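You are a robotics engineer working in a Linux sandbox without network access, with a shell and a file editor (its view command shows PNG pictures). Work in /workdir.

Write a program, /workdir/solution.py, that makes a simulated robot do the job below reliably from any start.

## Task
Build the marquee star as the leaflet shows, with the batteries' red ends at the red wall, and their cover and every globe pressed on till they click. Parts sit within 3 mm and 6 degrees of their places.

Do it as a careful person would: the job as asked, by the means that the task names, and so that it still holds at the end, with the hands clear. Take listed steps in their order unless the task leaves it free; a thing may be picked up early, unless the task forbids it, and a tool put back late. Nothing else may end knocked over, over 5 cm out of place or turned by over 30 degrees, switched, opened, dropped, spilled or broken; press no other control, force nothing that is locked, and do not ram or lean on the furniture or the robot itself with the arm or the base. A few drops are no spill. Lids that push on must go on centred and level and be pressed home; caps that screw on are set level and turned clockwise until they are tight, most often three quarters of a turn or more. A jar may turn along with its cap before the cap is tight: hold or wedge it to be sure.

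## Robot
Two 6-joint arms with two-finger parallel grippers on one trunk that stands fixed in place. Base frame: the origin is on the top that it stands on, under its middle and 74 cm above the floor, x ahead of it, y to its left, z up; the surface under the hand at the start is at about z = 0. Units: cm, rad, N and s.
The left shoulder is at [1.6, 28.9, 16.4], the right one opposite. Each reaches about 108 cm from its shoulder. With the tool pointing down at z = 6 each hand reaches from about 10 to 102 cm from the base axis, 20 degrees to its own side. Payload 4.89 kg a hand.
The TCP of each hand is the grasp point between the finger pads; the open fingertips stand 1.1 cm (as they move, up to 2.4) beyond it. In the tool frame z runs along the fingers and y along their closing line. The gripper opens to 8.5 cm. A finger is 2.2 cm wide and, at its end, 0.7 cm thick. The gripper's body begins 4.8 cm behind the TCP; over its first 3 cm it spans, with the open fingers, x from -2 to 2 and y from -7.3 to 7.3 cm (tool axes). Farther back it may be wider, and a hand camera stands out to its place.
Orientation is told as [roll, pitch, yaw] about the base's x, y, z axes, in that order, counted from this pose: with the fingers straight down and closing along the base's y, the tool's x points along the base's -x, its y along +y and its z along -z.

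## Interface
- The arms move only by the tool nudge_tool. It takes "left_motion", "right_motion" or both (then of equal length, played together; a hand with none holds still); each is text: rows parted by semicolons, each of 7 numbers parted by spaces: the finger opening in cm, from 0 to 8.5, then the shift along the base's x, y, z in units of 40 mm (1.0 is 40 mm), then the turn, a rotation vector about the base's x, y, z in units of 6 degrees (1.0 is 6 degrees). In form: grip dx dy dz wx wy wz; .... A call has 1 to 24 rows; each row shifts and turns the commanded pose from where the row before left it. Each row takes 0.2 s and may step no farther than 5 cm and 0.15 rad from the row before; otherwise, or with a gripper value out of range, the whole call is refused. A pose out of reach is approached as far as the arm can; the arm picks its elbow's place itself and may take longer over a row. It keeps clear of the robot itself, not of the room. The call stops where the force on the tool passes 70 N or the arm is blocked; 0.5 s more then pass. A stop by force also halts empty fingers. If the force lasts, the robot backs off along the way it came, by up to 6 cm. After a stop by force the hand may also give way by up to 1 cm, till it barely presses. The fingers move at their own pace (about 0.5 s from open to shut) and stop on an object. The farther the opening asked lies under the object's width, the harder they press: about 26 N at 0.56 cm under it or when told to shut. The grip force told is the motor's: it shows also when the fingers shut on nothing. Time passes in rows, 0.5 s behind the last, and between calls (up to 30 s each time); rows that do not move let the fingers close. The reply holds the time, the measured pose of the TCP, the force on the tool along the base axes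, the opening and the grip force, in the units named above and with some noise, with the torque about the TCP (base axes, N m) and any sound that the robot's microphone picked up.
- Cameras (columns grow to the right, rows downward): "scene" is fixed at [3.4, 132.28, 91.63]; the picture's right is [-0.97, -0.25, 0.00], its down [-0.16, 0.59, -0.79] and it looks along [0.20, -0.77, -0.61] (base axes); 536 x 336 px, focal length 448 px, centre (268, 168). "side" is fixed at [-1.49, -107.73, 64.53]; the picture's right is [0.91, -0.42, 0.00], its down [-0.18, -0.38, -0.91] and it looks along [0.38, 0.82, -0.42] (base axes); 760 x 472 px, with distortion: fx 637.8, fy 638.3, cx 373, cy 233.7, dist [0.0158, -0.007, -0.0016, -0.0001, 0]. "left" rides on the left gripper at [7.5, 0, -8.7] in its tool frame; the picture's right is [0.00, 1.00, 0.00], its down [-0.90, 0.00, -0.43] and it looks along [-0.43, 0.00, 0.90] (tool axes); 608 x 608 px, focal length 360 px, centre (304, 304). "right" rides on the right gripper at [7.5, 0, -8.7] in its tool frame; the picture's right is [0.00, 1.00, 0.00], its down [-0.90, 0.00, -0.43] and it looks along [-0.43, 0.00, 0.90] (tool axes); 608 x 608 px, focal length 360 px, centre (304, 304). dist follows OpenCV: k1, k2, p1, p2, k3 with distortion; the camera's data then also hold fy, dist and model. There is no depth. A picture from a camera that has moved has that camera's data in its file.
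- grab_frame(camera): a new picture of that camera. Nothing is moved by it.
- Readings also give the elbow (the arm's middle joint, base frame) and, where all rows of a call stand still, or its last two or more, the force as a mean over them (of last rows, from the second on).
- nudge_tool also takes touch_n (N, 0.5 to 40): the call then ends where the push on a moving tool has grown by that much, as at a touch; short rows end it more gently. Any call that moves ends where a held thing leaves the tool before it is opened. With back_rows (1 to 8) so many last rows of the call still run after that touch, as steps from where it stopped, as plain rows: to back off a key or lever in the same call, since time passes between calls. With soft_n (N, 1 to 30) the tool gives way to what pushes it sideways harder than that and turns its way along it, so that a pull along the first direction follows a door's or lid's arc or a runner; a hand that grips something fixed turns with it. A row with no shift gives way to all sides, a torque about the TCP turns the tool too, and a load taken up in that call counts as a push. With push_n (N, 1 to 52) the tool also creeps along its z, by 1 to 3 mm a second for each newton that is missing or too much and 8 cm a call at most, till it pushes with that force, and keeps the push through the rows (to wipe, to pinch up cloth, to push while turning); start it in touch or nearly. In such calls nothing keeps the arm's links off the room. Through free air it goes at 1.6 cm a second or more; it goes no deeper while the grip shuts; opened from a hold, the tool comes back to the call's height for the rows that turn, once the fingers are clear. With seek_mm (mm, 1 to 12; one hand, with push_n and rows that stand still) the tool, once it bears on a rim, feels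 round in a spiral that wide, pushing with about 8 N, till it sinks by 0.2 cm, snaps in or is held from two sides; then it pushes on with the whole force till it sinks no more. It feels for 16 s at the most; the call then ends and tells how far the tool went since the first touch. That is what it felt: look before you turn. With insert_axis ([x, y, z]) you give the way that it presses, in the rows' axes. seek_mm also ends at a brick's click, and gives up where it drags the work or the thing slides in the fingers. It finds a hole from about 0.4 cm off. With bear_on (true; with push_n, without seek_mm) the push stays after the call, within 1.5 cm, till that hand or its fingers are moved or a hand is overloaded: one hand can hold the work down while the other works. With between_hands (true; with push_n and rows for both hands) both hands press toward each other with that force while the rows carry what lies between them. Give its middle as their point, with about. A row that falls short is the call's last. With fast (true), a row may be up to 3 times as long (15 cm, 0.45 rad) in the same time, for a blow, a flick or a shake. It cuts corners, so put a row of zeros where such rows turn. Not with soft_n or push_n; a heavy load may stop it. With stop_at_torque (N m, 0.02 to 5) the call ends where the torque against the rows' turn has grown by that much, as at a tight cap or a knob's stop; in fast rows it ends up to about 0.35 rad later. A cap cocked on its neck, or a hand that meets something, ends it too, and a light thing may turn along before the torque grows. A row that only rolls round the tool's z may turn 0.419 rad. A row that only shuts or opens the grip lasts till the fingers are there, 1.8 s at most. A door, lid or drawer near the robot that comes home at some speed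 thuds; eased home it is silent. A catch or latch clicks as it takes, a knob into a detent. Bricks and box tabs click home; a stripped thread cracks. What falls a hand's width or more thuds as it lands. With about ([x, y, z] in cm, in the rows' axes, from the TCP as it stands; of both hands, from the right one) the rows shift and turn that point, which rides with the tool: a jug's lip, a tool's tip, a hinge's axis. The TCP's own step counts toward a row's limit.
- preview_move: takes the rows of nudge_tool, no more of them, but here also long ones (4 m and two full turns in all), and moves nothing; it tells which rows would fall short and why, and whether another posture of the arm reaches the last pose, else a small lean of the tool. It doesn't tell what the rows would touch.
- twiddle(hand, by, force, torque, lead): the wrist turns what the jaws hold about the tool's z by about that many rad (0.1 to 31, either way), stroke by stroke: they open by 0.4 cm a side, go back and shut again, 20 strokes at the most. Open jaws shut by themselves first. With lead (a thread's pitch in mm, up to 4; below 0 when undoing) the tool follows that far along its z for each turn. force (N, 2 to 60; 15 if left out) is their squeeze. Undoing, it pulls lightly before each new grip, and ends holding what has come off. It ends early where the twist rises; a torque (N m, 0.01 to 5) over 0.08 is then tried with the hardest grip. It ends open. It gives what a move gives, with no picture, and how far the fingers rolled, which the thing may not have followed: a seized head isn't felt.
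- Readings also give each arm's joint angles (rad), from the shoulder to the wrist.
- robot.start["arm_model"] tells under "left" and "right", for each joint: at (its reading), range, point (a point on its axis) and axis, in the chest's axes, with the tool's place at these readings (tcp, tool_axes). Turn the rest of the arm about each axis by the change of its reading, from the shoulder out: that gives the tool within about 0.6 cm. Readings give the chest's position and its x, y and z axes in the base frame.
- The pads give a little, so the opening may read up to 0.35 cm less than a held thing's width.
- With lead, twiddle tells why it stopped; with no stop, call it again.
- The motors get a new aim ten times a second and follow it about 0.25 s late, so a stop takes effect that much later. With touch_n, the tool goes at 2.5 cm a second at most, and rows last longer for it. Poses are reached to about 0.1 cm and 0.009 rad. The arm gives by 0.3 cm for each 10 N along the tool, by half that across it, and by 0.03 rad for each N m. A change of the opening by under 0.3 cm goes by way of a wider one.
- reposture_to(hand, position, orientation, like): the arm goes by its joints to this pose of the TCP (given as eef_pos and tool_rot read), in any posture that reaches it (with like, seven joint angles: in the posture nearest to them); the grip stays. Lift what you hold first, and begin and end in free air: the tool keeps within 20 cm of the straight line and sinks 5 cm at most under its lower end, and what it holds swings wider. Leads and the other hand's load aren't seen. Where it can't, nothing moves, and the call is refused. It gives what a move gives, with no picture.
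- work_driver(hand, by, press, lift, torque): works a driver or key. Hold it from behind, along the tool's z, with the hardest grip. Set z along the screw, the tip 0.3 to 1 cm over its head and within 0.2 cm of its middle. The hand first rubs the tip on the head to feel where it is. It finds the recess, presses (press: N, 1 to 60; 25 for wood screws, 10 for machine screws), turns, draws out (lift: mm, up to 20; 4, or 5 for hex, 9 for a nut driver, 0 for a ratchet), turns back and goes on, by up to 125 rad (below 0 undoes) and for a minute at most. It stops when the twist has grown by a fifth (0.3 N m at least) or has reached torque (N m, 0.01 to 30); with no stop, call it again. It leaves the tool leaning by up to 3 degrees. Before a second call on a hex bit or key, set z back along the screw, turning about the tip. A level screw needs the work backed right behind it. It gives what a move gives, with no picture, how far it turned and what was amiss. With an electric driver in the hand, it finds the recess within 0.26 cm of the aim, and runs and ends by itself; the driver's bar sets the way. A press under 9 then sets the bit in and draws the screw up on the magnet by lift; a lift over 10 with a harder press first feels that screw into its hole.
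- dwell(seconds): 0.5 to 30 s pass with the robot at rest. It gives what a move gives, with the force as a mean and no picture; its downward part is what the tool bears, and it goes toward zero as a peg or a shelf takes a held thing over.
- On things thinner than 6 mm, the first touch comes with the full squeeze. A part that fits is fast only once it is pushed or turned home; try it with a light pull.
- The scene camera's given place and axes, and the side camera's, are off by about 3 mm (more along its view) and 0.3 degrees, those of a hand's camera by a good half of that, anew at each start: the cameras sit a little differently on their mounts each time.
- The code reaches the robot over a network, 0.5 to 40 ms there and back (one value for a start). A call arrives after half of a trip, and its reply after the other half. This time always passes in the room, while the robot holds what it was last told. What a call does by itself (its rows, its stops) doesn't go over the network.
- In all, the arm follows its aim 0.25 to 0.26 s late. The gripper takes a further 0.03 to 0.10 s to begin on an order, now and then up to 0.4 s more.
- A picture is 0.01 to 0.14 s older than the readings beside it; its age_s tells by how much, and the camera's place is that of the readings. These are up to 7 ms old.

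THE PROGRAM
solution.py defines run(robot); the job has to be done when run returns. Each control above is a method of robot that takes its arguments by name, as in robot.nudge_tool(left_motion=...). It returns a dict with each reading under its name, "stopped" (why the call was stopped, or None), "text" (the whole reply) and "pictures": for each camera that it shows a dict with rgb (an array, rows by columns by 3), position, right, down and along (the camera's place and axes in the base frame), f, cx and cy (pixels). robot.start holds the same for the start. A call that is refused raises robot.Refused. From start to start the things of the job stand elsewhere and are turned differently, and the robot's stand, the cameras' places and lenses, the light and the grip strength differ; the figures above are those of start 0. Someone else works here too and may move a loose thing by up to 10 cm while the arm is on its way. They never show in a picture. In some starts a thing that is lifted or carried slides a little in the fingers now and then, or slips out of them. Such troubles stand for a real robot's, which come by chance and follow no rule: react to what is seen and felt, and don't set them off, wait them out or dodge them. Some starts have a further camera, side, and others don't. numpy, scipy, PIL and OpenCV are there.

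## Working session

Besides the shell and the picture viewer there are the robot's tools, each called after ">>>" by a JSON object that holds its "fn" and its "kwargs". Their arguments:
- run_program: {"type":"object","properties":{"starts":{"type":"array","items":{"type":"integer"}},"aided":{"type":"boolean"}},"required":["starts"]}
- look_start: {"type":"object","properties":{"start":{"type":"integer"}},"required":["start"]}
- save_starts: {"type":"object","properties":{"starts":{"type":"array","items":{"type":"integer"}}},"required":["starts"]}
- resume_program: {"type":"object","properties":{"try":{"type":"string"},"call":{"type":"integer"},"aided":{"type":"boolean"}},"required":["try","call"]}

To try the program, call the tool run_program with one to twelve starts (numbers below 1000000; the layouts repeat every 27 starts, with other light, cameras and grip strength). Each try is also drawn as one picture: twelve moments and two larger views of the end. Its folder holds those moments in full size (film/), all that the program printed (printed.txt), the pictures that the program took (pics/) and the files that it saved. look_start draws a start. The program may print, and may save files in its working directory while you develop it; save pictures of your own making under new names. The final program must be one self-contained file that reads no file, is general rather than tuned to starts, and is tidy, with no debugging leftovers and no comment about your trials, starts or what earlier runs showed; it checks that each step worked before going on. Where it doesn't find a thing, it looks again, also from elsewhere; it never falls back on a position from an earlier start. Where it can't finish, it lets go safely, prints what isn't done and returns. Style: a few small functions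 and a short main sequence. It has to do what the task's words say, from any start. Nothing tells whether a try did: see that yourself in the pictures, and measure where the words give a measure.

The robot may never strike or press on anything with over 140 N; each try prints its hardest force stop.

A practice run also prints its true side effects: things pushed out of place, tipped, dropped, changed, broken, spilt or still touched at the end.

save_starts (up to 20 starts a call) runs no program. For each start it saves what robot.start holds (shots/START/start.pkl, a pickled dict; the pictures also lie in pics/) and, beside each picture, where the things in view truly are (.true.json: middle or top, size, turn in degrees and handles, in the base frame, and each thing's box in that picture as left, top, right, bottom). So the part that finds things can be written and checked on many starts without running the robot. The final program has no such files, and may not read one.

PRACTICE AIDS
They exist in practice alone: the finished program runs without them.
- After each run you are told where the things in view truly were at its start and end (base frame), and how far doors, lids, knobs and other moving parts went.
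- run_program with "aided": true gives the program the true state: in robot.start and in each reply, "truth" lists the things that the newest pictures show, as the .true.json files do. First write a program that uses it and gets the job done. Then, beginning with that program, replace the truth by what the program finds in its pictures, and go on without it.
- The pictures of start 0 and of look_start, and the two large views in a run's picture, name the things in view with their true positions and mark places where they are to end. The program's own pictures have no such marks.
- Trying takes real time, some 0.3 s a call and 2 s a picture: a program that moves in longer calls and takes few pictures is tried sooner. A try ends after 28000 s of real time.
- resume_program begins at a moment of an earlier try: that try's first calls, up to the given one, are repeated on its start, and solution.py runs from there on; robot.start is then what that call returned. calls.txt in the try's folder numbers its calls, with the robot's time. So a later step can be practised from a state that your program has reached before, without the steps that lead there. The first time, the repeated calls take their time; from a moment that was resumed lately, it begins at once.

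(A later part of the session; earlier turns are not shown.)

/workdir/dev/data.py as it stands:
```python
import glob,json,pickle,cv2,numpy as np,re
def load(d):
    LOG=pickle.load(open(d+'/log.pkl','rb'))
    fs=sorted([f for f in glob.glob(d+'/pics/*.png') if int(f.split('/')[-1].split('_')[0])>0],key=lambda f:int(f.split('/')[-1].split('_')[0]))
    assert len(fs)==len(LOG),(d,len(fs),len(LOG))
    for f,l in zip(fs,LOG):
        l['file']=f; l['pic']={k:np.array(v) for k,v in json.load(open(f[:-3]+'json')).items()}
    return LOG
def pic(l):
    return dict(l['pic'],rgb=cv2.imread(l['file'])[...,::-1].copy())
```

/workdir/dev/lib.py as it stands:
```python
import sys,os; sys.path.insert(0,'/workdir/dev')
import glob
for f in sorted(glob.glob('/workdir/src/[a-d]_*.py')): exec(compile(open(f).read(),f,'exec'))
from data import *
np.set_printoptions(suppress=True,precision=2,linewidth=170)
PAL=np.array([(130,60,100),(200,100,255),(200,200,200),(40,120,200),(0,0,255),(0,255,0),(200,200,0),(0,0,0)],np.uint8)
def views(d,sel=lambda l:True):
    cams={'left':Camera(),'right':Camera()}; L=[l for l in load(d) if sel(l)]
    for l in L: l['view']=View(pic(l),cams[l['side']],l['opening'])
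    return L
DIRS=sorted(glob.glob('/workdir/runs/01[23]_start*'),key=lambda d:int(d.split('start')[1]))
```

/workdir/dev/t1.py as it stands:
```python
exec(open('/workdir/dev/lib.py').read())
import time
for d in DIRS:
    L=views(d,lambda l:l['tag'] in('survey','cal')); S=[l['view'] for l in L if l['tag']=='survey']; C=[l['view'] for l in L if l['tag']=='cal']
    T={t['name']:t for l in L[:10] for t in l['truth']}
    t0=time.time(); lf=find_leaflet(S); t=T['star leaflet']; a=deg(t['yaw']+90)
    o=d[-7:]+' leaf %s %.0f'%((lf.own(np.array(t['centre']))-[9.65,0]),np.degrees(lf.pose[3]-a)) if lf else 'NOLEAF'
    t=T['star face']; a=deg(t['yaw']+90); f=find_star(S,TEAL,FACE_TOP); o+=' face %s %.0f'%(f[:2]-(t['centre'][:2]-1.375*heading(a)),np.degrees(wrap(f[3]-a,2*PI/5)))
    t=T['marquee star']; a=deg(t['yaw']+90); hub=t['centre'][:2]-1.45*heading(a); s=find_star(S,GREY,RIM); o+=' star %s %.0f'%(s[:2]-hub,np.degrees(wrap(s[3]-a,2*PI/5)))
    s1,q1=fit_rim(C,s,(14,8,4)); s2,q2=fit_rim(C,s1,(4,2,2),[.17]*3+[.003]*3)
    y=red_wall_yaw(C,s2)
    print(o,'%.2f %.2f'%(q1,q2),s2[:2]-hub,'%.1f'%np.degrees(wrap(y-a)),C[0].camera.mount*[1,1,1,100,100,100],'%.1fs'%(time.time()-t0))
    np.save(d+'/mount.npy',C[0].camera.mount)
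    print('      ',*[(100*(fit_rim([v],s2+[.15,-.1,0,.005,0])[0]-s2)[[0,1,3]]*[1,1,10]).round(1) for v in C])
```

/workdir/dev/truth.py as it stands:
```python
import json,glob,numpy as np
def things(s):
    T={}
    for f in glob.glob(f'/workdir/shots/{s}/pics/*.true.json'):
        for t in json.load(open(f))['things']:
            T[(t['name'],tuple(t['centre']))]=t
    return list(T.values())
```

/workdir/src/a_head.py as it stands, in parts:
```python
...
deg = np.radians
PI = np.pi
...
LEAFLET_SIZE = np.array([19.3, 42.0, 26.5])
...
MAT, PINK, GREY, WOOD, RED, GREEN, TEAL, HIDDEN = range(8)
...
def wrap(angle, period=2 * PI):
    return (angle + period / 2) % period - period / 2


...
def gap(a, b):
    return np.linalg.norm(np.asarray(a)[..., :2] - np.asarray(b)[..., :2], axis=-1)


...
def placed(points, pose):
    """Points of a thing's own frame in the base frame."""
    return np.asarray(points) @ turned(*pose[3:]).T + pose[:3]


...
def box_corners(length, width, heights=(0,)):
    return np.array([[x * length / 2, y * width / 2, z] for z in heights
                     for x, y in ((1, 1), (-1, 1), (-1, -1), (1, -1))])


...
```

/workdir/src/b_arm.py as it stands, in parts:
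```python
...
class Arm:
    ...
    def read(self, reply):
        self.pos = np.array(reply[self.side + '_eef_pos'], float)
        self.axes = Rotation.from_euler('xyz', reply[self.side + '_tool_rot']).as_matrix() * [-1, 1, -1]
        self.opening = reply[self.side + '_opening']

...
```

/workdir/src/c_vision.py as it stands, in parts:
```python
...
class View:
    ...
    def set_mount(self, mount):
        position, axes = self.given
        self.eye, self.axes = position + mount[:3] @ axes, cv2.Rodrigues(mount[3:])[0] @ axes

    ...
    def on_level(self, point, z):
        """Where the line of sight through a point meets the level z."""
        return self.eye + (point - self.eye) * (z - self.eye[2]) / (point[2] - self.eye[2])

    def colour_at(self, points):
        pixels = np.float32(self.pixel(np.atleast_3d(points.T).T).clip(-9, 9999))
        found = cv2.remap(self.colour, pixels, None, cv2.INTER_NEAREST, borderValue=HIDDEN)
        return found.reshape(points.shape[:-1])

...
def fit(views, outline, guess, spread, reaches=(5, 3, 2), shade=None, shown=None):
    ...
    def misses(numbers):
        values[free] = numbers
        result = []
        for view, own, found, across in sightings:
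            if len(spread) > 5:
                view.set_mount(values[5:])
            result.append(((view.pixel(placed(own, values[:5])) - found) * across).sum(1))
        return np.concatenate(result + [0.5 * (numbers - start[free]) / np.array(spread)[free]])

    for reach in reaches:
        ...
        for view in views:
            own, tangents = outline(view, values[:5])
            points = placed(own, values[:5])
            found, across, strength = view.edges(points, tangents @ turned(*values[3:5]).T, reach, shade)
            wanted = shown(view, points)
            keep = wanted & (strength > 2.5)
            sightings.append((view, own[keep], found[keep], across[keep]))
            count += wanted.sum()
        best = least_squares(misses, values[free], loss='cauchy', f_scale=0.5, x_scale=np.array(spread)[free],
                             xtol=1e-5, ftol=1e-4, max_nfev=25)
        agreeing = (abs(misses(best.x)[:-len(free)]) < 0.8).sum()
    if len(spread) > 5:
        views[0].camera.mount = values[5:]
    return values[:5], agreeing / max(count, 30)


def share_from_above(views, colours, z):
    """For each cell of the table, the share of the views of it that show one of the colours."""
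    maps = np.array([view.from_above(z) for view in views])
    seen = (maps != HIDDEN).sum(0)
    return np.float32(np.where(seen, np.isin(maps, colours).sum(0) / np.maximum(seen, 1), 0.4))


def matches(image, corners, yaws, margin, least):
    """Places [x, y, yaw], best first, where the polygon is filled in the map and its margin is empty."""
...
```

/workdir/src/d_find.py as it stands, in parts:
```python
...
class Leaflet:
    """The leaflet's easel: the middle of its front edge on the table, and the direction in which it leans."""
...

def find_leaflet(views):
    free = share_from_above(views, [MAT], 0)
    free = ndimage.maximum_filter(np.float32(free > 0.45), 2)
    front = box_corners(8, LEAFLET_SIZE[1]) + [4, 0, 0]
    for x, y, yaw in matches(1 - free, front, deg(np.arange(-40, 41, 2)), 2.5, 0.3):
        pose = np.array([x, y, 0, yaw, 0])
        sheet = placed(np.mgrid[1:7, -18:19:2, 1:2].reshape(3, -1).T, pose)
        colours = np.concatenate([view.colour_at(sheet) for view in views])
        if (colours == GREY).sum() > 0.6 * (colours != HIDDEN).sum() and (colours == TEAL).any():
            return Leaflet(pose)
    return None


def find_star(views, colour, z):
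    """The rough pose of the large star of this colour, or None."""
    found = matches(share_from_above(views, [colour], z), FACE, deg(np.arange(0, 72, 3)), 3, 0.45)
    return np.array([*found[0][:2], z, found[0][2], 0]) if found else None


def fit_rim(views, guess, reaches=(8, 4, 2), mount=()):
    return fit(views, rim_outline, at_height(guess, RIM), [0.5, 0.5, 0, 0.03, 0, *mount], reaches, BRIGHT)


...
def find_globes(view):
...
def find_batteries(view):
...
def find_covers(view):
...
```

```bash
cd /workdir; python3 - <<'E'
s=open('src/c_vision.py').read()
s=s.replace('''        return np.concatenate(result + [0.5 * (numbers - start[free]) / np.array(spread)[free]])
''','''        miss = np.concatenate(result) / 0.5
        return np.r_[np.sign(miss) * np.sqrt(np.log1p(miss ** 2)), (numbers - start[free]) / np.array(spread)[free]]
''')
s=s.replace('''        best = least_squares(misses, values[free], loss='cauchy', f_scale=0.5, x_scale=np.array(spread)[free],
                             xtol=1e-5, ftol=1e-4, max_nfev=25)
        agreeing = (abs(misses(best.x)[:-len(free)]) < 0.8).sum()''','''        best = least_squares(misses, values[free], method='lm', x_scale=np.array(spread)[free], ftol=1e-4)
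        agreeing = (abs(misses(best.x)[:-len(free)]) < 1.2).sum()''')
open('src/c_vision.py','w').write(s)
s=open('src/d_find.py').read()
a=s.index('def find_leaflet'); b=s.index('def find_star')
s=s[:a]+'''def find_leaflet(views):
    """The leaflet has a straight front edge on the mat, and teal stars on the slope behind it."""
    covered = np.float32(share_from_above(views, [MAT], 0) < 0.45)
    front = box_corners(8, LEAFLET_SIZE[1]) + [4, 0, 0]
    up, side = np.mgrid[1:10:0.5, -20:20:0.5].reshape(2, -1)
    for x, y, yaw in matches(covered, front, deg(np.arange(-40, 41, 2)), 2.5, 0.3):
        pose = np.array([x, y, 0, yaw, 0])
        colours = np.array([view.colour_at(placed(np.c_[up / 2, side, up], pose)) for view in views])
        seen = (colours != HIDDEN).sum()
        if np.isin(colours, [GREY, TEAL]).sum() > 0.8 * seen and (colours == TEAL).sum() > 0.04 * seen:
            return Leaflet(np.r_[placed([-0.5, 0, 0], pose), yaw, 0])
    return None


'''+s[b:]
open('src/d_find.py','w').write(s)
s=open('dev/t1.py').read()
s=s.replace("T={t['name']:t for l in L[:10] for t in l['truth']}","from truth import things; T={t['name']:t for t in things(int(d.split('start')[1])%27)}")
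s=s.replace("s2,q2=fit_rim(C,s1,","s2,q2=fit_rim(C+S[4:],s1,")
s=s.replace("    print('      ',","""    up, side = np.mgrid[1:10:0.5, -20:20:0.5].reshape(2, -1); c=np.array([v.colour_at(placed(np.c_[up/2+.5,side,up],lf.pose)) for v in S])
    print('      ',np.bincount(c.ravel())[[MAT,GREY,TEAL]]/(c!=HIDDEN).sum(),""")
open('dev/t1.py','w').write(s)
E
python3 dev/t1.py
```

```text
_start1 leaf [0.3  0.35] -1 face [-0.03  0.03] 0 star [-0.4  0.3] 0 0.30 0.95 [-0.08 -0.01] 0.4 [ 0.07  0.07 -0.43  0.02  0.33  0.13] 3.9s
       [0.   0.9  0.06] [-1.2  1.7 -0.2] [ 0.9 -0.1 -0.1] [-0.5 -0.9  0.3]
_start2 leaf [0.32 0.06] 0 face [0.03 0.15] -2 star [-0.15  0.05] -2 0.75 0.98 [-0.04  0.01] 0.2 [ 0.07 -0.06 -0.01  0.44  0.26  0.15] 4.0s
       [0.   0.87 0.1 ] [-1.   0.2 -0.3] [ 0.8  0.2 -0.3] [-0.3 -1.2  0.3]
_start4 leaf [0.3 0.3] 0 face [ 0.02 -0.25] 0 star [-0.15 -0.33] 1 0.42 0.92 [-0.11 -0.04] 0.3 [-0.07  0.13  0.19 -0.17 -0.1   0.2 ] 4.1s
       [0.   0.91 0.06] [-1.5 -1.4 -0.1] [-0.3  1.2  0.9] [ 0.7 -0.3 -0.7]
_start5 leaf [ 0.2  -0.13] 1 face [-0.15  0.09] -1 star [-0.4  0.1] -2 0.46 0.97 [-0.07 -0.05] 0.1 [-0.21 -0.08  0.04  0.28 -0.08 -0.18] 4.1s
       [0.   0.88 0.09] [-0.2 -0.1 -0.4] [-0.3  0.4  0.3] [-0.  -0.1  0.2]
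_start7 leaf [0.12 0.  ] -1 face [0.13 0.17] 1 star [0.17 0.19] -1 0.43 0.91 [0.07 0.06] 0.5 [ 0.07  0.05  0.04 -0.07 -0.18  0.07] 4.2s
       [0.   0.92 0.04] [-0.9  0.8  0.3] [ 0.1  0.1 -0.3] [-0.1 -0.3  0.2]
start10 leaf [-0.02  0.07] 0 face [-0.06 -0.07] 0 star [-0.1   0.25] 1 0.43 0.97 [ 0.05 -0.08] 0.4 [ 0.02 -0.06  0.02 -0.14 -0.17 -0.26] 4.2s
       [0.   0.86 0.1 ] [-0.1  0.2 -0. ] [-0.7  0.1  0.3] [-0.1  0.  -0. ]
start12 leaf [0.59 0.12] -1 face [-0.36  0.27] 1 star [-0.21  0.27] 2 0.29 0.90 [-0.04  0.  ] 0.3 [-0.09  0.06 -0.63 -0.28  0.53 -0.45] 5.2s
       [0.   0.87 0.09] [1.5 1.4 0.1] [-0.3 -0.7 -0.1] [-0.5  0.9  0.1]
start15 leaf [ 0.29 -0.04] 0 face [0.   0.28] 1 star [-0.1  -0.18] 1 0.30 0.88 [-0.    0.03] 0.4 [ 0.11 -0.13  0.03 -0.17  0.42 -0.11] 4.0s
       [0.   0.87 0.1 ] [ 0.5  0.1 -0.1] [-0.3 -0.4 -0. ] [-0.4  0.2  0.5]
start16 leaf [0.45 0.1 ] 0 face [-0.11  0.21] 0 star [-0.   0.1] 1 0.44 0.97 [-0.09  0.05] 0.2 [-0.04  0.22  0.12 -0.04 -0.27 -0.16] 4.0s
       [0.   0.88 0.08] [-1.2  0.5  0.1] [0.2 0.8 0.1] [ 0.1 -0.8  0.1]
start17 leaf [ 0.28 -0.22] -1 face [0.13 0.02] 1 star [ 0.1  -0.25] 0 0.29 0.96 [ 0.01 -0.02] 0.0 [-0.1   0.25  0.27 -0.12 -0.13  0.25] 4.0s
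       [0.   0.89 0.07] [-0.2  1.  -0.3] [-0.  -0.4  0.5] [-0.7  0.2 -0.5]
start18 leaf [0.56 0.18] 1 face [-0.3  -0.09] 1 star [-0.6   0.05] -1 0.45 0.99 [-0.08  0.04] -0.4 [-0.09 -0.02  0.03  0.02  0.09  0.04] 4.0s
       [0.   0.85 0.12] [-2.  -0.9  0.4] [-0.   1.5  0. ] [ 1.  -0.9  0.1]
start19 leaf [0.19 0.02] -1 face [-0.08 -0.01] 0 star [-0.1  0.2] 0 0.48 0.96 [ 0.01 -0.04] -0.1 [-0.09 -0.03 -0.16 -0.1  -0.04 -0.38] 4.0s
       [0.   0.87 0.09] [-1.4 -0.6 -0.1] [-0.9  1.4  0.2] [ 1.4 -0.7 -0. ]
start25 leaf [ 0.27 -0.03] 1 face [ 0.32 -0.27] -1 star [-0.15  0.2 ] 1 0.37 0.97 [ 0.07 -0.08] 0.4 [ 0.15  0.25  0.03 -0.22  0.03  0.06] 4.3s
       [0.   0.88 0.08] [-0.9 -0.9 -0.2] [-0.3  0.2  0.3] [ 0.5 -0.1 -0.5]
start26 leaf [ 0.16 -0.03] 1 face [ 0.22 -0.09] 1 star [-0.    0.08] -1 0.43 0.94 [-0.02 -0.01] -0.1 [ 0.15 -0.04 -0.05  0.03 -0.04 -0.26] 3.8s
       [0.   0.9  0.06] [ 0.7  0.6 -0. ] [-0.1 -0.3  0.1] [-0.3  0.2  0.2]
```

```bash
cd /workdir; sed -i 's/(colours == TEAL).sum() > 0.04 \* seen/(colours == TEAL).sum() > 0.015 * seen/' src/d_find.py
cat > dev/t2.py <<'E'
exec(open('/workdir/dev/lib.py').read())
import time
from truth import things
from multiprocessing import Pool
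def kind(t): return {'green battery':'battery','battery cover':'cover'}.get(t['name'],t['name'])
def tpose(t):
    c=np.array(t['centre']); k=kind(t)
    if 'globe' in k and not t['tilt']: c[2]=2.05 if c[2]<1.9 else 2.65
    if k=='cover': c[2]=.3
    return c
def one(d):
    out=[]; n=int(d.split('start')[1])
    L=views(d,lambda l:l['side']=='right'); m=np.load(d+'/mount.npy')
    for l in L: l['view'].camera.mount=m; l['view'].set_mount(m)
    T=[t for t in things(n%27) if kind(t) in('battery','cover','pink globe','white globe')]
    seen={i:0 for i in range(len(T))}; t0=time.time(); E=[]; ES=[]
    for j,l in enumerate(L):
        v=l['view']; P=[*find_globes(v),*find_batteries(v),*find_covers(v)]
        hit=False
        for p in P:
            dd=[np.linalg.norm(v.on_level(p.pose[:3],tpose(t)[2])[:2]-tpose(t)[:2])+(kind(t)!=p.kind)*9 for t in T]; i=int(np.argmin(dd)); t=T[i]
            if dd[i]>1.0: out.append('  FALSE %d %s %s %s q%.2f'%(j,l['tag'][:6],p.kind,p.pose[:3],p.quality)); continue
            if l['tag']=='survey': seen[i]+=1; ES.append(p.pose[2]-tpose(t)[2])
            if 'globe' in p.kind and bool(p.pose[4])!=bool(t['tilt']) and l['tag']=='survey': out.append('  tilt? %d %s %s'%(j,p.kind,p.pose))
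            if 'target' in l and gap(l['target']['centre'],t['centre'])<.5:
                hit=True; e=p.pose[:3]-tpose(t); ey=np.degrees(wrap(p.pose[3]-deg(t['yaw']),PI if p.kind=='cover' else 2*PI))
                if 'globe' in p.kind and bool(p.pose[4])!=bool(t['tilt']): out.append('  TILT %d %s %s'%(j,p.kind,p.pose))
                if t['tilt']: out.append('  lying %d %s yaw %.0f truth %.0f z %.2f'%(j,e,np.degrees(p.pose[3]),t['yaw'],p.pose[2]))
                else: E.append((p.kind,*(v.on_level(p.pose[:3],tpose(t)[2])-tpose(t))[:2],e[2],0 if 'globe' in p.kind else ey,p.quality))
        if 'target' in l and not hit: out.append('  MISS %d %s %s'%(j,l['tag'],l['file']))
    out.insert(0,'%s seen %s zstd %.2f %.2f %.0fs'%(d[-7:],list(seen.values()),np.mean(ES),np.std(ES),time.time()-t0))
    for i in seen:
        if not seen[i]: out.append('  UNSEEN %s %s'%(T[i]['name'],T[i]['centre']))
    return out,E
if __name__=='__main__':
    D=[d for d in DIRS if len(sys.argv)<2 or d.split('start')[1] in sys.argv[1:]]
    with Pool(2) as p: R=p.map(one,D)
    for o,_ in R:
        f=[l for l in o if 'FALSE' in l]; t=[l for l in o if 'tilt?' in l]
        print('\n'.join([l for l in o if l not in f and l not in t]+f[:4])); print('   nfalse',len(f),'ntilt',len(t))
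    E=sum([e for _,e in R],[])
    for k in('battery','cover','pink globe','white globe'):
        a=np.array([e[1:] for e in E if e[0]==k]); print(k,len(a),'mean',a.mean(0),'std',a.std(0),'min',a.min(0),'max',a.max(0))
E
OMP_NUM_THREADS=1 timeout 570 python3 dev/t2.py 1 7 10 16 12 19
```

```text
_start1 seen [0, 0, 5, 8, 5, 10, 4, 4, 4, 4, 2, 10, 5] zstd 1.32 0.43 26s
  MISS 9 green battery /workdir/runs/013_start1/pics/038_right.png
  MISS 10 green battery /workdir/runs/013_start1/pics/041_right.png
  MISS 11 battery cover /workdir/runs/013_start1/pics/044_right.png
  UNSEEN green battery [17.5, 10.8, 0.7]
  UNSEEN green battery [19.2, 1.5, 0.7]
  FALSE 3 survey white globe [25.81  3.48 13.99] q0.66
  FALSE 4 survey cover [19.44 -7.96 -1.03] q0.68
  FALSE 5 survey pink globe [71.19 23.3  -2.06] q0.77
  FALSE 5 survey pink globe [71.17 23.28 -2.03] q0.77
   nfalse 5 ntilt 0
_start7 seen [0, 0, 4, 3, 4, 3, 4, 4, 2, 3, 6, 2, 4] zstd 1.57 0.95 28s
  MISS 9 green battery /workdir/runs/013_start7/pics/045_right.png
  MISS 10 green battery /workdir/runs/013_start7/pics/048_right.png
  MISS 11 battery cover /workdir/runs/013_start7/pics/059_right.png
  MISS 14 pink globe /workdir/runs/013_start7/pics/069_right.png
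  MISS 16 pink globe /workdir/runs/013_start7/pics/076_right.png
  MISS 20 pink globe /workdir/runs/013_start7/pics/095_right.png
  UNSEEN green battery [8.8, -16.0, 0.7]
  UNSEEN green battery [12.7, 10.0, 0.7]
  FALSE 0 survey white globe [ 31.08 -54.25  -3.93] q0.65
  FALSE 1 survey white globe [ 10.78 -52.53  -8.78] q0.72
  FALSE 4 survey cover [21.44 -9.71 -0.83] q0.66
  FALSE 4 survey cover [24.27 -9.95 -1.24] q0.71
   nfalse 7 ntilt 5
start10 seen [0, 0, 6, 8, 4, 6, 2, 6, 3, 10, 3, 6, 6] zstd 1.19 0.46 27s
  MISS 9 green battery /workdir/runs/012_start10/pics/058_right.png
  MISS 10 green battery /workdir/runs/012_start10/pics/076_right.png
  MISS 11 battery cover /workdir/runs/012_start10/pics/094_right.png
  lying 12 [-0.24 -0.51  0.78] yaw -105 truth -148 z 1.98
  lying 12 [-0.24 -0.51  0.78] yaw -105 truth -148 z 1.98
  lying 16 [-0.1  -0.2   0.79] yaw -84 truth -42 z 1.99
  UNSEEN green battery [15.3, -49.1, 0.7]
  UNSEEN green battery [4.0, -27.0, 0.7]
  FALSE 5 survey pink globe [ 66.16 -14.99   4.17] q0.78
   nfalse 1 ntilt 1
start12 seen [0, 0, 4, 6, 4, 5, 4, 3, 3, 8, 2, 6, 5] zstd 1.20 0.98 28s
  MISS 9 green battery /workdir/runs/013_start12/pics/039_right.png
  MISS 10 green battery /workdir/runs/013_start12/pics/042_right.png
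  MISS 11 battery cover /workdir/runs/013_start12/pics/049_right.png
  MISS 19 pink globe /workdir/runs/013_start12/pics/099_right.png
  UNSEEN green battery [12.4, -8.6, 0.7]
  UNSEEN green battery [18.2, 12.0, 0.7]
  FALSE 3 survey cover [21.72 -9.   -0.05] q0.67
  FALSE 3 survey cover [24.54 -9.13 -0.7 ] q0.67
  FALSE 4 survey cover [24.83 -6.41  3.48] q0.67
  FALSE 4 survey cover [21.25 -7.81 -0.99] q0.68
   nfalse 14 ntilt 3
start16 seen [0, 0, 2, 8, 3, 6, 2, 10, 2, 8, 5, 6, 4] zstd 1.29 0.35 26s
  MISS 9 green battery /workdir/runs/012_start16/pics/040_right.png
  MISS 10 green battery /workdir/runs/012_start16/pics/044_right.png
  MISS 11 battery cover /workdir/runs/012_start16/pics/059_right.png
  lying 20 [-0.21 -0.38  0.75] yaw -86 truth -170 z 1.95
  lying 20 [-0.21 -0.38  0.75] yaw -86 truth -170 z 1.95
  UNSEEN green battery [41.7, -22.3, 0.7]
  UNSEEN green battery [12.0, 12.5, 0.7]
  FALSE 1 survey cover [ 15.37 -17.32  -1.95] q0.70
  FALSE 1 survey cover [ 15.42 -15.34  -1.85] q0.69
  FALSE 2 survey cover [ 17.47 -17.88   3.64] q0.67
  FALSE 2 survey cover [ 17.47 -17.88   3.64] q0.67
   nfalse 13 ntilt 0
start19 seen [0, 0, 7, 6, 5, 10, 3, 4, 3, 10, 5, 4, 3] zstd 1.24 0.54 27s
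  MISS 9 green battery /workdir/runs/013_start19/pics/040_right.png
  MISS 10 green battery /workdir/runs/013_start19/pics/051_right.png
  MISS 11 battery cover /workdir/runs/013_start19/pics/067_right.png
  UNSEEN green battery [39.9, 9.7, 0.7]
  UNSEEN green battery [30.3, -38.0, 0.7]
  FALSE 3 survey cover [ 21.87 -14.04   0.23] q0.67
  FALSE 4 survey cover [ 21.45 -14.88  -0.79] q0.72
  FALSE 13 white  cover [ 24.43 -13.56  -0.29] q0.67
  FALSE 13 white  cover [ 24.77 -13.71   1.37] q0.67
   nfalse 5 ntilt 2/workdir/dev/t2.py:43: RuntimeWarning: Mean of empty slice.
  a=np.array([e[1:] for e in E if e[0]==k]); print(k,len(a),'mean',a.mean(0),'std',a.std(0),'min',a.min(0),'max',a.max(0))
numpy/_core/_methods.py:144: RuntimeWarning: invalid value encountered in scalar divide
  ret = ret.dtype.type(ret / rcount)
numpy/_core/_methods.py:222: RuntimeWarning: Degrees of freedom <= 0 for slice
  ret = _var(a, axis=axis, dtype=dtype, out=out, ddof=ddof,
numpy/_core/_methods.py:180: RuntimeWarning: invalid value encountered in divide
  arrmean = um.true_divide(arrmean, div, out=arrmean,
numpy/_core/_methods.py:214: RuntimeWarning: invalid value encountered in scalar divide
  ret = ret.dtype.type(ret / rcount)
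Traceback (most recent call last):
  File "/workdir/dev/t2.py", line 43, in <module>
    a=np.array([e[1:] for e in E if e[0]==k]); print(k,len(a),'mean',a.mean(0),'std',a.std(0),'min',a.min(0),'max',a.max(0))
                                                                                                    ~~~~~^^^
ValueError: zero-size array to reduction operation minimum which has no identity
```

```bash
cd /workdir && ls -la . src dev && wc -l src/*.py && cat src/a_head.py
```

```text
.:
total 56
drwxr-xr-x  9 agent agent 4096 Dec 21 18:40 .
drwxr-xr-x 22 root  root  4096 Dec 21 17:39 ..
drwxr-xr-x  2 agent agent 4096 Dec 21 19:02 dev
drwxr-xr-x  2 agent agent 4096 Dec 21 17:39 pics
drwxr-xr-x 25 agent agent 4096 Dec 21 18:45 runs
drwxr-xr-x 29 agent agent 4096 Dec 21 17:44 shots
-rw-r--r--  1 agent agent 8851 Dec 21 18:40 solution.py
drwxr-xr-x  2 agent agent 4096 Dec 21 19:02 src
drwxr-xr-x  3 agent agent 4096 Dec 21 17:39 start0
-rw-r--r--  1 agent agent  645 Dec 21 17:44 summ.py
-rw-r--r--  1 agent agent  712 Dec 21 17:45 summ2.py
drwxr-xr-x  2 agent agent 4096 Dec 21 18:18 v

dev:
total 112
drwxr-xr-x 2 agent agent 4096 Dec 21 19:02 .
drwxr-xr-x 9 agent agent 4096 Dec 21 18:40 ..
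-rw-r--r-- 1 agent agent 1539 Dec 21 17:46 base0.py
-rw-r--r-- 1 agent agent 2774 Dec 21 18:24 base1.py
-rw-r--r-- 1 agent agent 3151 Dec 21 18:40 c1.py
-rw-r--r-- 1 agent agent 2485 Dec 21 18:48 col.py
-rw-r--r-- 1 agent agent 1026 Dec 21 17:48 crop.py
-rw-r--r-- 1 agent agent  516 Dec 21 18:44 data.py
-rw-r--r-- 1 agent agent 1171 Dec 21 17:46 e1.py
-rw-r--r-- 1 agent agent 2680 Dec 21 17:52 e2.py
-rw-r--r-- 1 agent agent 1244 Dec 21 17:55 e3.py
-rw-r--r-- 1 agent agent 2747 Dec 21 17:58 e4.py
-rw-r--r-- 1 agent agent 2172 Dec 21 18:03 e5.py
-rw-r--r-- 1 agent agent 2038 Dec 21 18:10 e6.py
-rw-r--r-- 1 agent agent 2424 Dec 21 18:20 e7.py
-rw-r--r-- 1 agent agent 1125 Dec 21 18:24 e8.py
-rw-r--r-- 1 agent agent  721 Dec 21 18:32 e9.py
-rw-r--r-- 1 agent agent 1578 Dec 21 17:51 lay.py
-rw-r--r-- 1 agent agent  637 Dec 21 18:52 lib.py
-rw-r--r-- 1 agent agent 2381 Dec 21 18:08 m1.py
-rw-r--r-- 1 agent agent 2831 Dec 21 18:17 m2.py
-rw-r--r-- 1 agent agent 1478 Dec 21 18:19 m3.py
-rw-r--r-- 1 agent agent  768 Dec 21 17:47 mont.py
-rw-r--r-- 1 agent agent 1435 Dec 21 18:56 t1.py
-rw-r--r-- 1 agent agent 2850 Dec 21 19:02 t2.py
-rw-r--r-- 1 agent agent 3512 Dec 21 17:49 tri.py
-rw-r--r-- 1 agent agent  240 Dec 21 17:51 truth.py
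-rw-r--r-- 1 agent agent 1882 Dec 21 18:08 vis0.py

src:
total 36
drwxr-xr-x 2 agent agent 4096 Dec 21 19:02 .
drwxr-xr-x 9 agent agent 4096 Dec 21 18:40 ..
-rw-r--r-- 1 agent agent 3268 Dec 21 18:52 a_head.py
-rw-r--r-- 1 agent agent 4270 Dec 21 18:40 b_arm.py
-rw-r--r-- 1 agent agent 8093 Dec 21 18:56 c_vision.py
-rw-r--r-- 1 agent agent 7155 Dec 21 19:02 d_find.py
   98 src/a_head.py
   91 src/b_arm.py
  163 src/c_vision.py
  139 src/d_find.py
  491 total
"""Builds the marquee star: batteries, cover, face, white globes, pink globes.

Lengths are in cm, angles in rad. A pose is [x, y, z, yaw, pitch]; the right hand fits the
small parts and the left hand the face. Everything is found with the two hand cameras.
"""
import itertools
from dataclasses import dataclass

import cv2
import numpy as np
from scipy import ndimage
from scipy.optimize import least_squares
from scipy.spatial.transform import Rotation

deg = np.radians
PI = np.pi

# The robot
BASES = {'left': np.array([6.0, 42.0]), 'right': np.array([6.0, -42.0])}
ARM_OFFSET, WRIST_HEIGHT, TIP = 13.3, 24.2, 2.35
SURVEY_HEIGHT, CARRY_HEIGHT = 32.0, 12.0

# The kit
RIM, FACE_TOP, FACE_SEATED = 4.72, 0.4, 4.0
BALL, NECK, NECK_END, LYING = 1.25, 0.7, 2.05, deg(73)
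LEAFLET_SIZE = np.array([19.3, 42.0, 26.5])

# Colours, as the logarithms of purple over green and of red over blue, counted from the mat's
MAT, PINK, GREY, WOOD, RED, GREEN, TEAL, HIDDEN = range(8)
TINTS = [(MAT, 0, 0), (PINK, 0.14, 0.23), (PINK, -0.02, 0.17), (GREY, -0.22, 0.09), (GREY, -0.22, 0.02),
         (WOOD, -0.28, 0.37), (RED, 0.25, 0.5), (RED, 0.02, 0.45), (GREEN, -0.58, 0.04), (TEAL, -0.48, -0.2)]


class Trouble(Exception):
    """A step can't be done."""


def wrap(angle, period=2 * PI):
    return (angle + period / 2) % period - period / 2


def heading(angle):
    return np.stack([np.cos(angle), np.sin(angle)], -1)


def bearing(vector):
    return np.arctan2(vector[1], vector[0])


def gap(a, b):
    return np.linalg.norm(np.asarray(a)[..., :2] - np.asarray(b)[..., :2], axis=-1)


def turned(yaw, pitch=0.0):
    cy, sy, cp, sp = np.cos(yaw), np.sin(yaw), np.cos(pitch), np.sin(pitch)
    return np.array([[cy * cp, -sy, cy * sp], [sy * cp, cy, sy * sp], [-sp, 0, cp]])


def tool_axes(pose):
    return turned(*pose[3:]) * [-1, 1, -1]


def placed(points, pose):
    """Points of a thing's own frame in the base frame."""
    return np.asarray(points) @ turned(*pose[3:]).T + pose[:3]


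def at_height(pose, z):
    return np.r_[pose[:2], z, pose[3:]]


def star_corners(tip, notch):
    return np.c_[heading(np.arange(10) * PI / 5) * np.tile([tip, notch], 5)[:, None], np.zeros(10)]


def box_corners(length, width, heights=(0,)):
    return np.array([[x * length / 2, y * width / 2, z] for z in heights
                     for x, y in ((1, 1), (-1, 1), (-1, -1), (1, -1))])


def circle(radius, z=0.0, count=32):
    return np.c_[radius * heading(np.arange(count) * 2 * PI / count), np.full(count, z)]


def along_edges(corners, spacing):
    """Points along a closed polygon, and the direction of its edge at each."""
    edges = np.roll(corners, -1, 0) - corners
    ends = np.cumsum(np.linalg.norm(edges, axis=1))
    way = np.arange(spacing / 2, ends[-1], spacing)
    index = np.searchsorted(ends, way)
    unit = edges[index] / np.linalg.norm(edges[index], axis=1)[:, None]
    return corners[index] + edges[index] - unit * (ends[index] - way)[:, None], unit


RIM_OUTSIDE, RIM_INSIDE, FACE = star_corners(15.48, 7.9), star_corners(14.62, 7.465), star_corners(14.43, 7.36)
BATTERY = np.vstack([circle(0.725, end) for end in (-2.4, 2.4)])[:, ::-1]
COVER = box_corners(5.9, 5.2, (-0.25, 0))
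GLOBE_NECK = np.vstack([circle(NECK, -1.0), circle(NECK, -NECK_END)])
```

```bash
cd /workdir && cat src/b_arm.py src/c_vision.py
```

```text
# ---------------------------------------------------------------- moving

class Arm:
    """One arm. It keeps count of the commanded pose (aim, aim_axes), from which all rows start."""

    def __init__(self, robot, side):
        self.robot, self.side, self.base = robot, side, BASES[side]
        self.read(robot.start)
        self.grip = 8.5
        self.aim = self.wound(np.r_[self.pos, bearing(self.axes[:, 1]) - PI / 2, 0])
        self.aim_axes = self.axes

    def read(self, reply):
        self.pos = np.array(reply[self.side + '_eef_pos'], float)
        self.axes = Rotation.from_euler('xyz', reply[self.side + '_tool_rot']).as_matrix() * [-1, 1, -1]
        self.opening = reply[self.side + '_opening']

    def twist(self, pose):
        """How far the last joint is from the middle of its range at this pose."""
        wrist = (pose[:3] - WRIST_HEIGHT * tool_axes(pose)[:, 2])[:2] - self.base
        skew = np.arcsin(min(1.0, ARM_OFFSET / np.linalg.norm(wrist)))
        return pose[3] - bearing(wrist) - np.sign(self.base[1]) * skew

    def wound(self, pose):
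        """The same pose, with the yaw that lies within the last joint's range."""
        twist = self.twist(pose)
        return pose + [0, 0, 0, wrap(twist) - twist, 0]

    def rows(self, poses):
        """The rows that lead from the commanded pose through these poses."""
        rows, pos, axes = [], self.aim[:3], self.aim_axes
        for pose in poses:
            turn = Rotation.from_matrix(tool_axes(pose) @ axes.T).as_rotvec() / deg(6)
            rows.append(' '.join('%.5f' % v for v in [self.grip, *(pose[:3] - pos) / 4, *turn]))
            pos, axes = pose[:3], tool_axes(pose)
        return {self.side + '_motion': '; '.join(rows)}

    def reaches(self, poses):
        try:
            return 'every row is in reach' in self.robot.preview_move(**self.rows(poses))['text']
        except self.robot.Refused:
            return False

    def send(self, poses, **options):
        """One call. Tells whether it ran to its end; self.clicked tells whether something snapped."""
        reply = self.robot.nudge_tool(**self.rows(poses), **options)
        self.read(reply)
        self.clicked = 'snap' in reply['text']
        short = 'out of reach' in reply['text']
        end = np.array(poses[-1], float)
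        if short or reply['stopped']:
            way = np.concatenate([np.linspace(a, b, 20) for a, b in zip([self.aim, *poses], poses)])
            end = min(way, key=lambda p: np.linalg.norm(p[:3] - self.pos) + np.linalg.norm(tool_axes(p) - self.axes))
        self.aim, self.aim_axes = end, tool_axes(end)
        if short or 'is now the measured one' in reply['text']:
            self.aim[:3], self.aim_axes = self.pos, self.axes
        return not (short or reply['stopped'])

    def move(self, *poses, step=3.0, rest=0, **options):
        """Goes through the poses in rows of at most step cm, and then rests for some rows."""
        way = [self.aim]
        for pose in poses:
            change = pose - way[-1]
            count = max(1, np.linalg.norm(change[:3]) / step, np.linalg.norm(change[3:]) / 0.12)
            way += list(np.linspace(way[-1], pose, int(np.ceil(count)) + 1)[1:])
        way = way[1:] + way[-1:] * rest
        if not all(self.send(way[i:i + 24], **options) for i in range(0, len(way), 24)):
            return False
        if rest:
            error = self.pos - self.aim[:3]
            self.aim[:3] += error * np.where(abs(error) > 0.2, 0.8, 0.1)
        return True

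        self.grip = opening
        self.send([self.aim])

    def route(self, goal, height, leaflet=None):
        """Poses that lead to goal. The hand travels upright, well away from the robot and the leaflet."""
        way = np.linspace(self.aim, goal, 9)
        if gap(self.aim, goal) < 12 and abs(goal[3] - self.aim[3]) < 0.5:
            return [goal]
        way[:, 2], way[:, 4] = height, 0
        for pose in way:
            if leaflet is not None:
                pose[:2] = leaflet.pushed_off(pose[:2], 11)
            for centre, radius in ((np.zeros(2), 20), (self.base, 32)):
                pose[:2] = centre + (pose[:2] - centre) * max(1, radius / gap(pose, centre))
        return [*way, goal]


# ---------------------------------------------------------------- seeing

CELL = 0.25
GRID = np.mgrid[-10:82:CELL, -66:86:CELL].transpose(1, 2, 0)
BRIGHT, TEALNESS = np.array([0.33, 0.34, 0.33]), np.array([-1.0, 1.0, 0.0])
CONTRAST = np.array([[0.3, 1.2, 0], [0.3, -1.2, -1.2], [0.3, 0, 1.2]])


class Camera:
    """What is learnt about a hand camera: how it sits on its mount, and how it shows the mat."""

    def __init__(self):
        self.mount = np.zeros(6)
        self.mat = np.array([0.2, -0.06])


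class View:
    """One picture of a hand camera, with a colour label for each pixel."""

    def __init__(self, picture, camera, opening):
        self.camera, self.rgb = camera, picture['rgb'].astype(np.float32)
        self.f, self.middle = picture['f'], np.array([picture['cx'], picture['cy']]) - 0.5
        self.given = np.array(picture['position']), np.array([picture[k] for k in ('right', 'down', 'along')])
        self.set_mount(camera.mount)
        red, green, blue = np.log(cv2.GaussianBlur(self.rgb, (0, 0), 0.8) + 3).transpose(2, 0, 1)
        tint = np.dstack([(red + blue) / 2 - green, (red - blue) / 2])
        purple = (abs(tint - camera.mat) < [0.11, 0.13]).all(2)
        if purple.mean() > 0.1:
            camera.mat = np.median(tint[purple], axis=0)
        table = np.array(TINTS, np.float32)
        self.colour = table[np.argmin([((tint - np.float32(camera.mat + t[1:])) ** 2).sum(2) for t in table], 0), 0]
        self.colour = np.uint8(self.colour)
        inner = 12.7 * opening - 6
        finger = np.array([[inner, 323], [inner + 70, 328], [inner + 110, 395], [310, 415], [310, 610],
                           [0, 610], [0, 515], [inner, 515]])
        for side in (-1, 1):
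            cv2.fillPoly(self.colour, [np.int32(finger * [side, 1] + [self.middle[0], 0])], HIDDEN)

    def set_mount(self, mount):
        position, axes = self.given
        self.eye, self.axes = position + mount[:3] @ axes, cv2.Rodrigues(mount[3:])[0] @ axes

    def pixel(self, points):
        seen = (points - self.eye) @ self.axes.T
        return self.middle + self.f * seen[..., :2] / np.maximum(seen[..., 2:], 0.1)

    def on_level(self, point, z):
        """Where the line of sight through a point meets the level z."""
        return self.eye + (point - self.eye) * (z - self.eye[2]) / (point[2] - self.eye[2])

    def colour_at(self, points):
        pixels = np.float32(self.pixel(np.atleast_3d(points.T).T).clip(-9, 9999))
        found = cv2.remap(self.colour, pixels, None, cv2.INTER_NEAREST, borderValue=HIDDEN)
        return found.reshape(points.shape[:-1])

    def from_above(self, z):
        return self.colour_at(np.dstack([GRID, np.full(GRID.shape[:2], z)]))

    def edges(self, points, tangents, reach, shade):
        """The best edge within reach pixels across each outline point: its place, normal and strength.

        With a shade (weights of red, green and blue), only edges count where it falls to the right."""
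        at = self.pixel(points)
        along = self.pixel(points + 1e-3 * tangents) - at
        along /= np.linalg.norm(along, axis=1)[:, None] + 1e-12
        across = np.c_[-along[:, 1], along[:, 0]]
        steps = np.arange(-reach - 2, reach + 2.1, 0.25)
        line = at[:, None] + steps[:, None] * across[:, None]
        profile = sum(cv2.remap(self.rgb, np.float32(line + k * along[:, None]), None, cv2.INTER_LINEAR)
                      for k in (-1, 0, 1)) / 3
        slope = ndimage.gaussian_filter1d(profile, 3, axis=1, order=1) * 4
        slope = np.linalg.norm(slope @ CONTRAST, axis=2) if shade is None else -slope @ shade
        best = (slope * np.exp(-0.3 * (steps / reach) ** 2))[:, 7:-7].argmax(1) + 7
        before, peak, after = (slope[np.arange(len(at)), best + k] for k in (-1, 0, 1))
        shift = steps[best] + 0.25 * np.clip((before - after) / (2 * (before - 2 * peak + after) - 1e-9), -1, 1)
        return at + shift[:, None] * across, across, np.where(abs(steps[best]) <= reach, peak, 0)


def rim_outline(view, pose):
    """Both edges of the body's rim, without the faint one above a wall that faces the camera."""
    outer, outer_way = along_edges(RIM_OUTSIDE, 0.4)
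    inner, inner_way = along_edges(RIM_INSIDE, 0.4)
    eye = (view.eye - pose[:3]) @ turned(*pose[3:])
    sharp = np.cross(outer_way, eye - outer)[:, 2] > 0
    return np.vstack([outer[sharp], inner]), np.vstack([outer_way[sharp], -inner_way])


def face_outline(view, pose):
    return along_edges(FACE, 0.3)


def ball_outline(view, pose):
    sight = (view.eye - pose[:3]) @ turned(*pose[3:])
    sine = BALL / np.linalg.norm(sight)
    frame = Rotation.align_vectors([sight], [[0, 0, 1]])[0].as_matrix()
    return along_edges(circle(BALL * np.sqrt(1 - sine ** 2), BALL * sine, 96) @ frame.T, 0.12)


def hull_outline(corners):
    """The outline of a convex thing with these corners."""
    def outline(view, pose):
        hull = cv2.convexHull(np.float32(view.pixel(placed(corners, pose))), returnPoints=False)
        return along_edges(corners[hull[:, 0]], 0.1)
    return outline


def fit(views, outline, guess, spread, reaches=(5, 3, 2), shade=None, shown=None):
    """Fits an outline to the pictures' edges; gives the pose and the share of the outline that agrees.

    spread tells how far each number may be off, 0 for a fixed one; six more spreads free the camera's mount.
    shown(view, points) picks the points to use; by default those that no finger hides."""
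    start = np.r_[guess, views[0].camera.mount]
    free, values = np.flatnonzero(spread), start.copy()
    shown = shown or (lambda view, points: view.colour_at(points) != HIDDEN)

    def misses(numbers):
        values[free] = numbers
        result = []
        for view, own, found, across in sightings:
            if len(spread) > 5:
                view.set_mount(values[5:])
            result.append(((view.pixel(placed(own, values[:5])) - found) * across).sum(1))
        miss = np.concatenate(result) / 0.5
        return np.r_[np.sign(miss) * np.sqrt(np.log1p(miss ** 2)), (numbers - start[free]) / np.array(spread)[free]]

    for reach in reaches:
        sightings, count = [], 0
        for view in views:
            own, tangents = outline(view, values[:5])
            points = placed(own, values[:5])
            found, across, strength = view.edges(points, tangents @ turned(*values[3:5]).T, reach, shade)
            wanted = shown(view, points)
            keep = wanted & (strength > 2.5)
            sightings.append((view, own[keep], found[keep], across[keep]))
            count += wanted.sum()
        best = least_squares(misses, values[free], method='lm', x_scale=np.array(spread)[free], ftol=1e-4)
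        agreeing = (abs(misses(best.x)[:-len(free)]) < 1.2).sum()
    if len(spread) > 5:
        views[0].camera.mount = values[5:]
    return values[:5], agreeing / max(count, 30)


def share_from_above(views, colours, z):
    """For each cell of the table, the share of the views of it that show one of the colours."""
    maps = np.array([view.from_above(z) for view in views])
    seen = (maps != HIDDEN).sum(0)
    return np.float32(np.where(seen, np.isin(maps, colours).sum(0) / np.maximum(seen, 1), 0.4))


def matches(image, corners, yaws, margin, least):
    """Places [x, y, yaw], best first, where the polygon is filled in the map and its margin is empty."""
    size = int((np.linalg.norm(corners, axis=1).max() + margin) / CELL) + 2
    scores = []
    for yaw in yaws:
        inside = np.zeros((2 * size + 1,) * 2, np.uint8)
        cv2.fillPoly(inside, [np.int32(np.round((corners @ turned(yaw).T)[:, 1::-1] / CELL + size))], 1)
        around = (ndimage.distance_transform_edt(1 - inside) * CELL <= margin) & (inside == 0)
        scores.append(cv2.filter2D(image, -1, np.float32(inside / inside.sum() - around / around.sum())))
    best, which = np.max(scores, 0), np.argmax(scores, 0)
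    peaks = np.argwhere((best == ndimage.maximum_filter(best, 9)) & (best > least))
    return [np.r_[GRID[i, j], yaws[which[i, j]]] for i, j in sorted(peaks, key=lambda p: -best[tuple(p)])]
```

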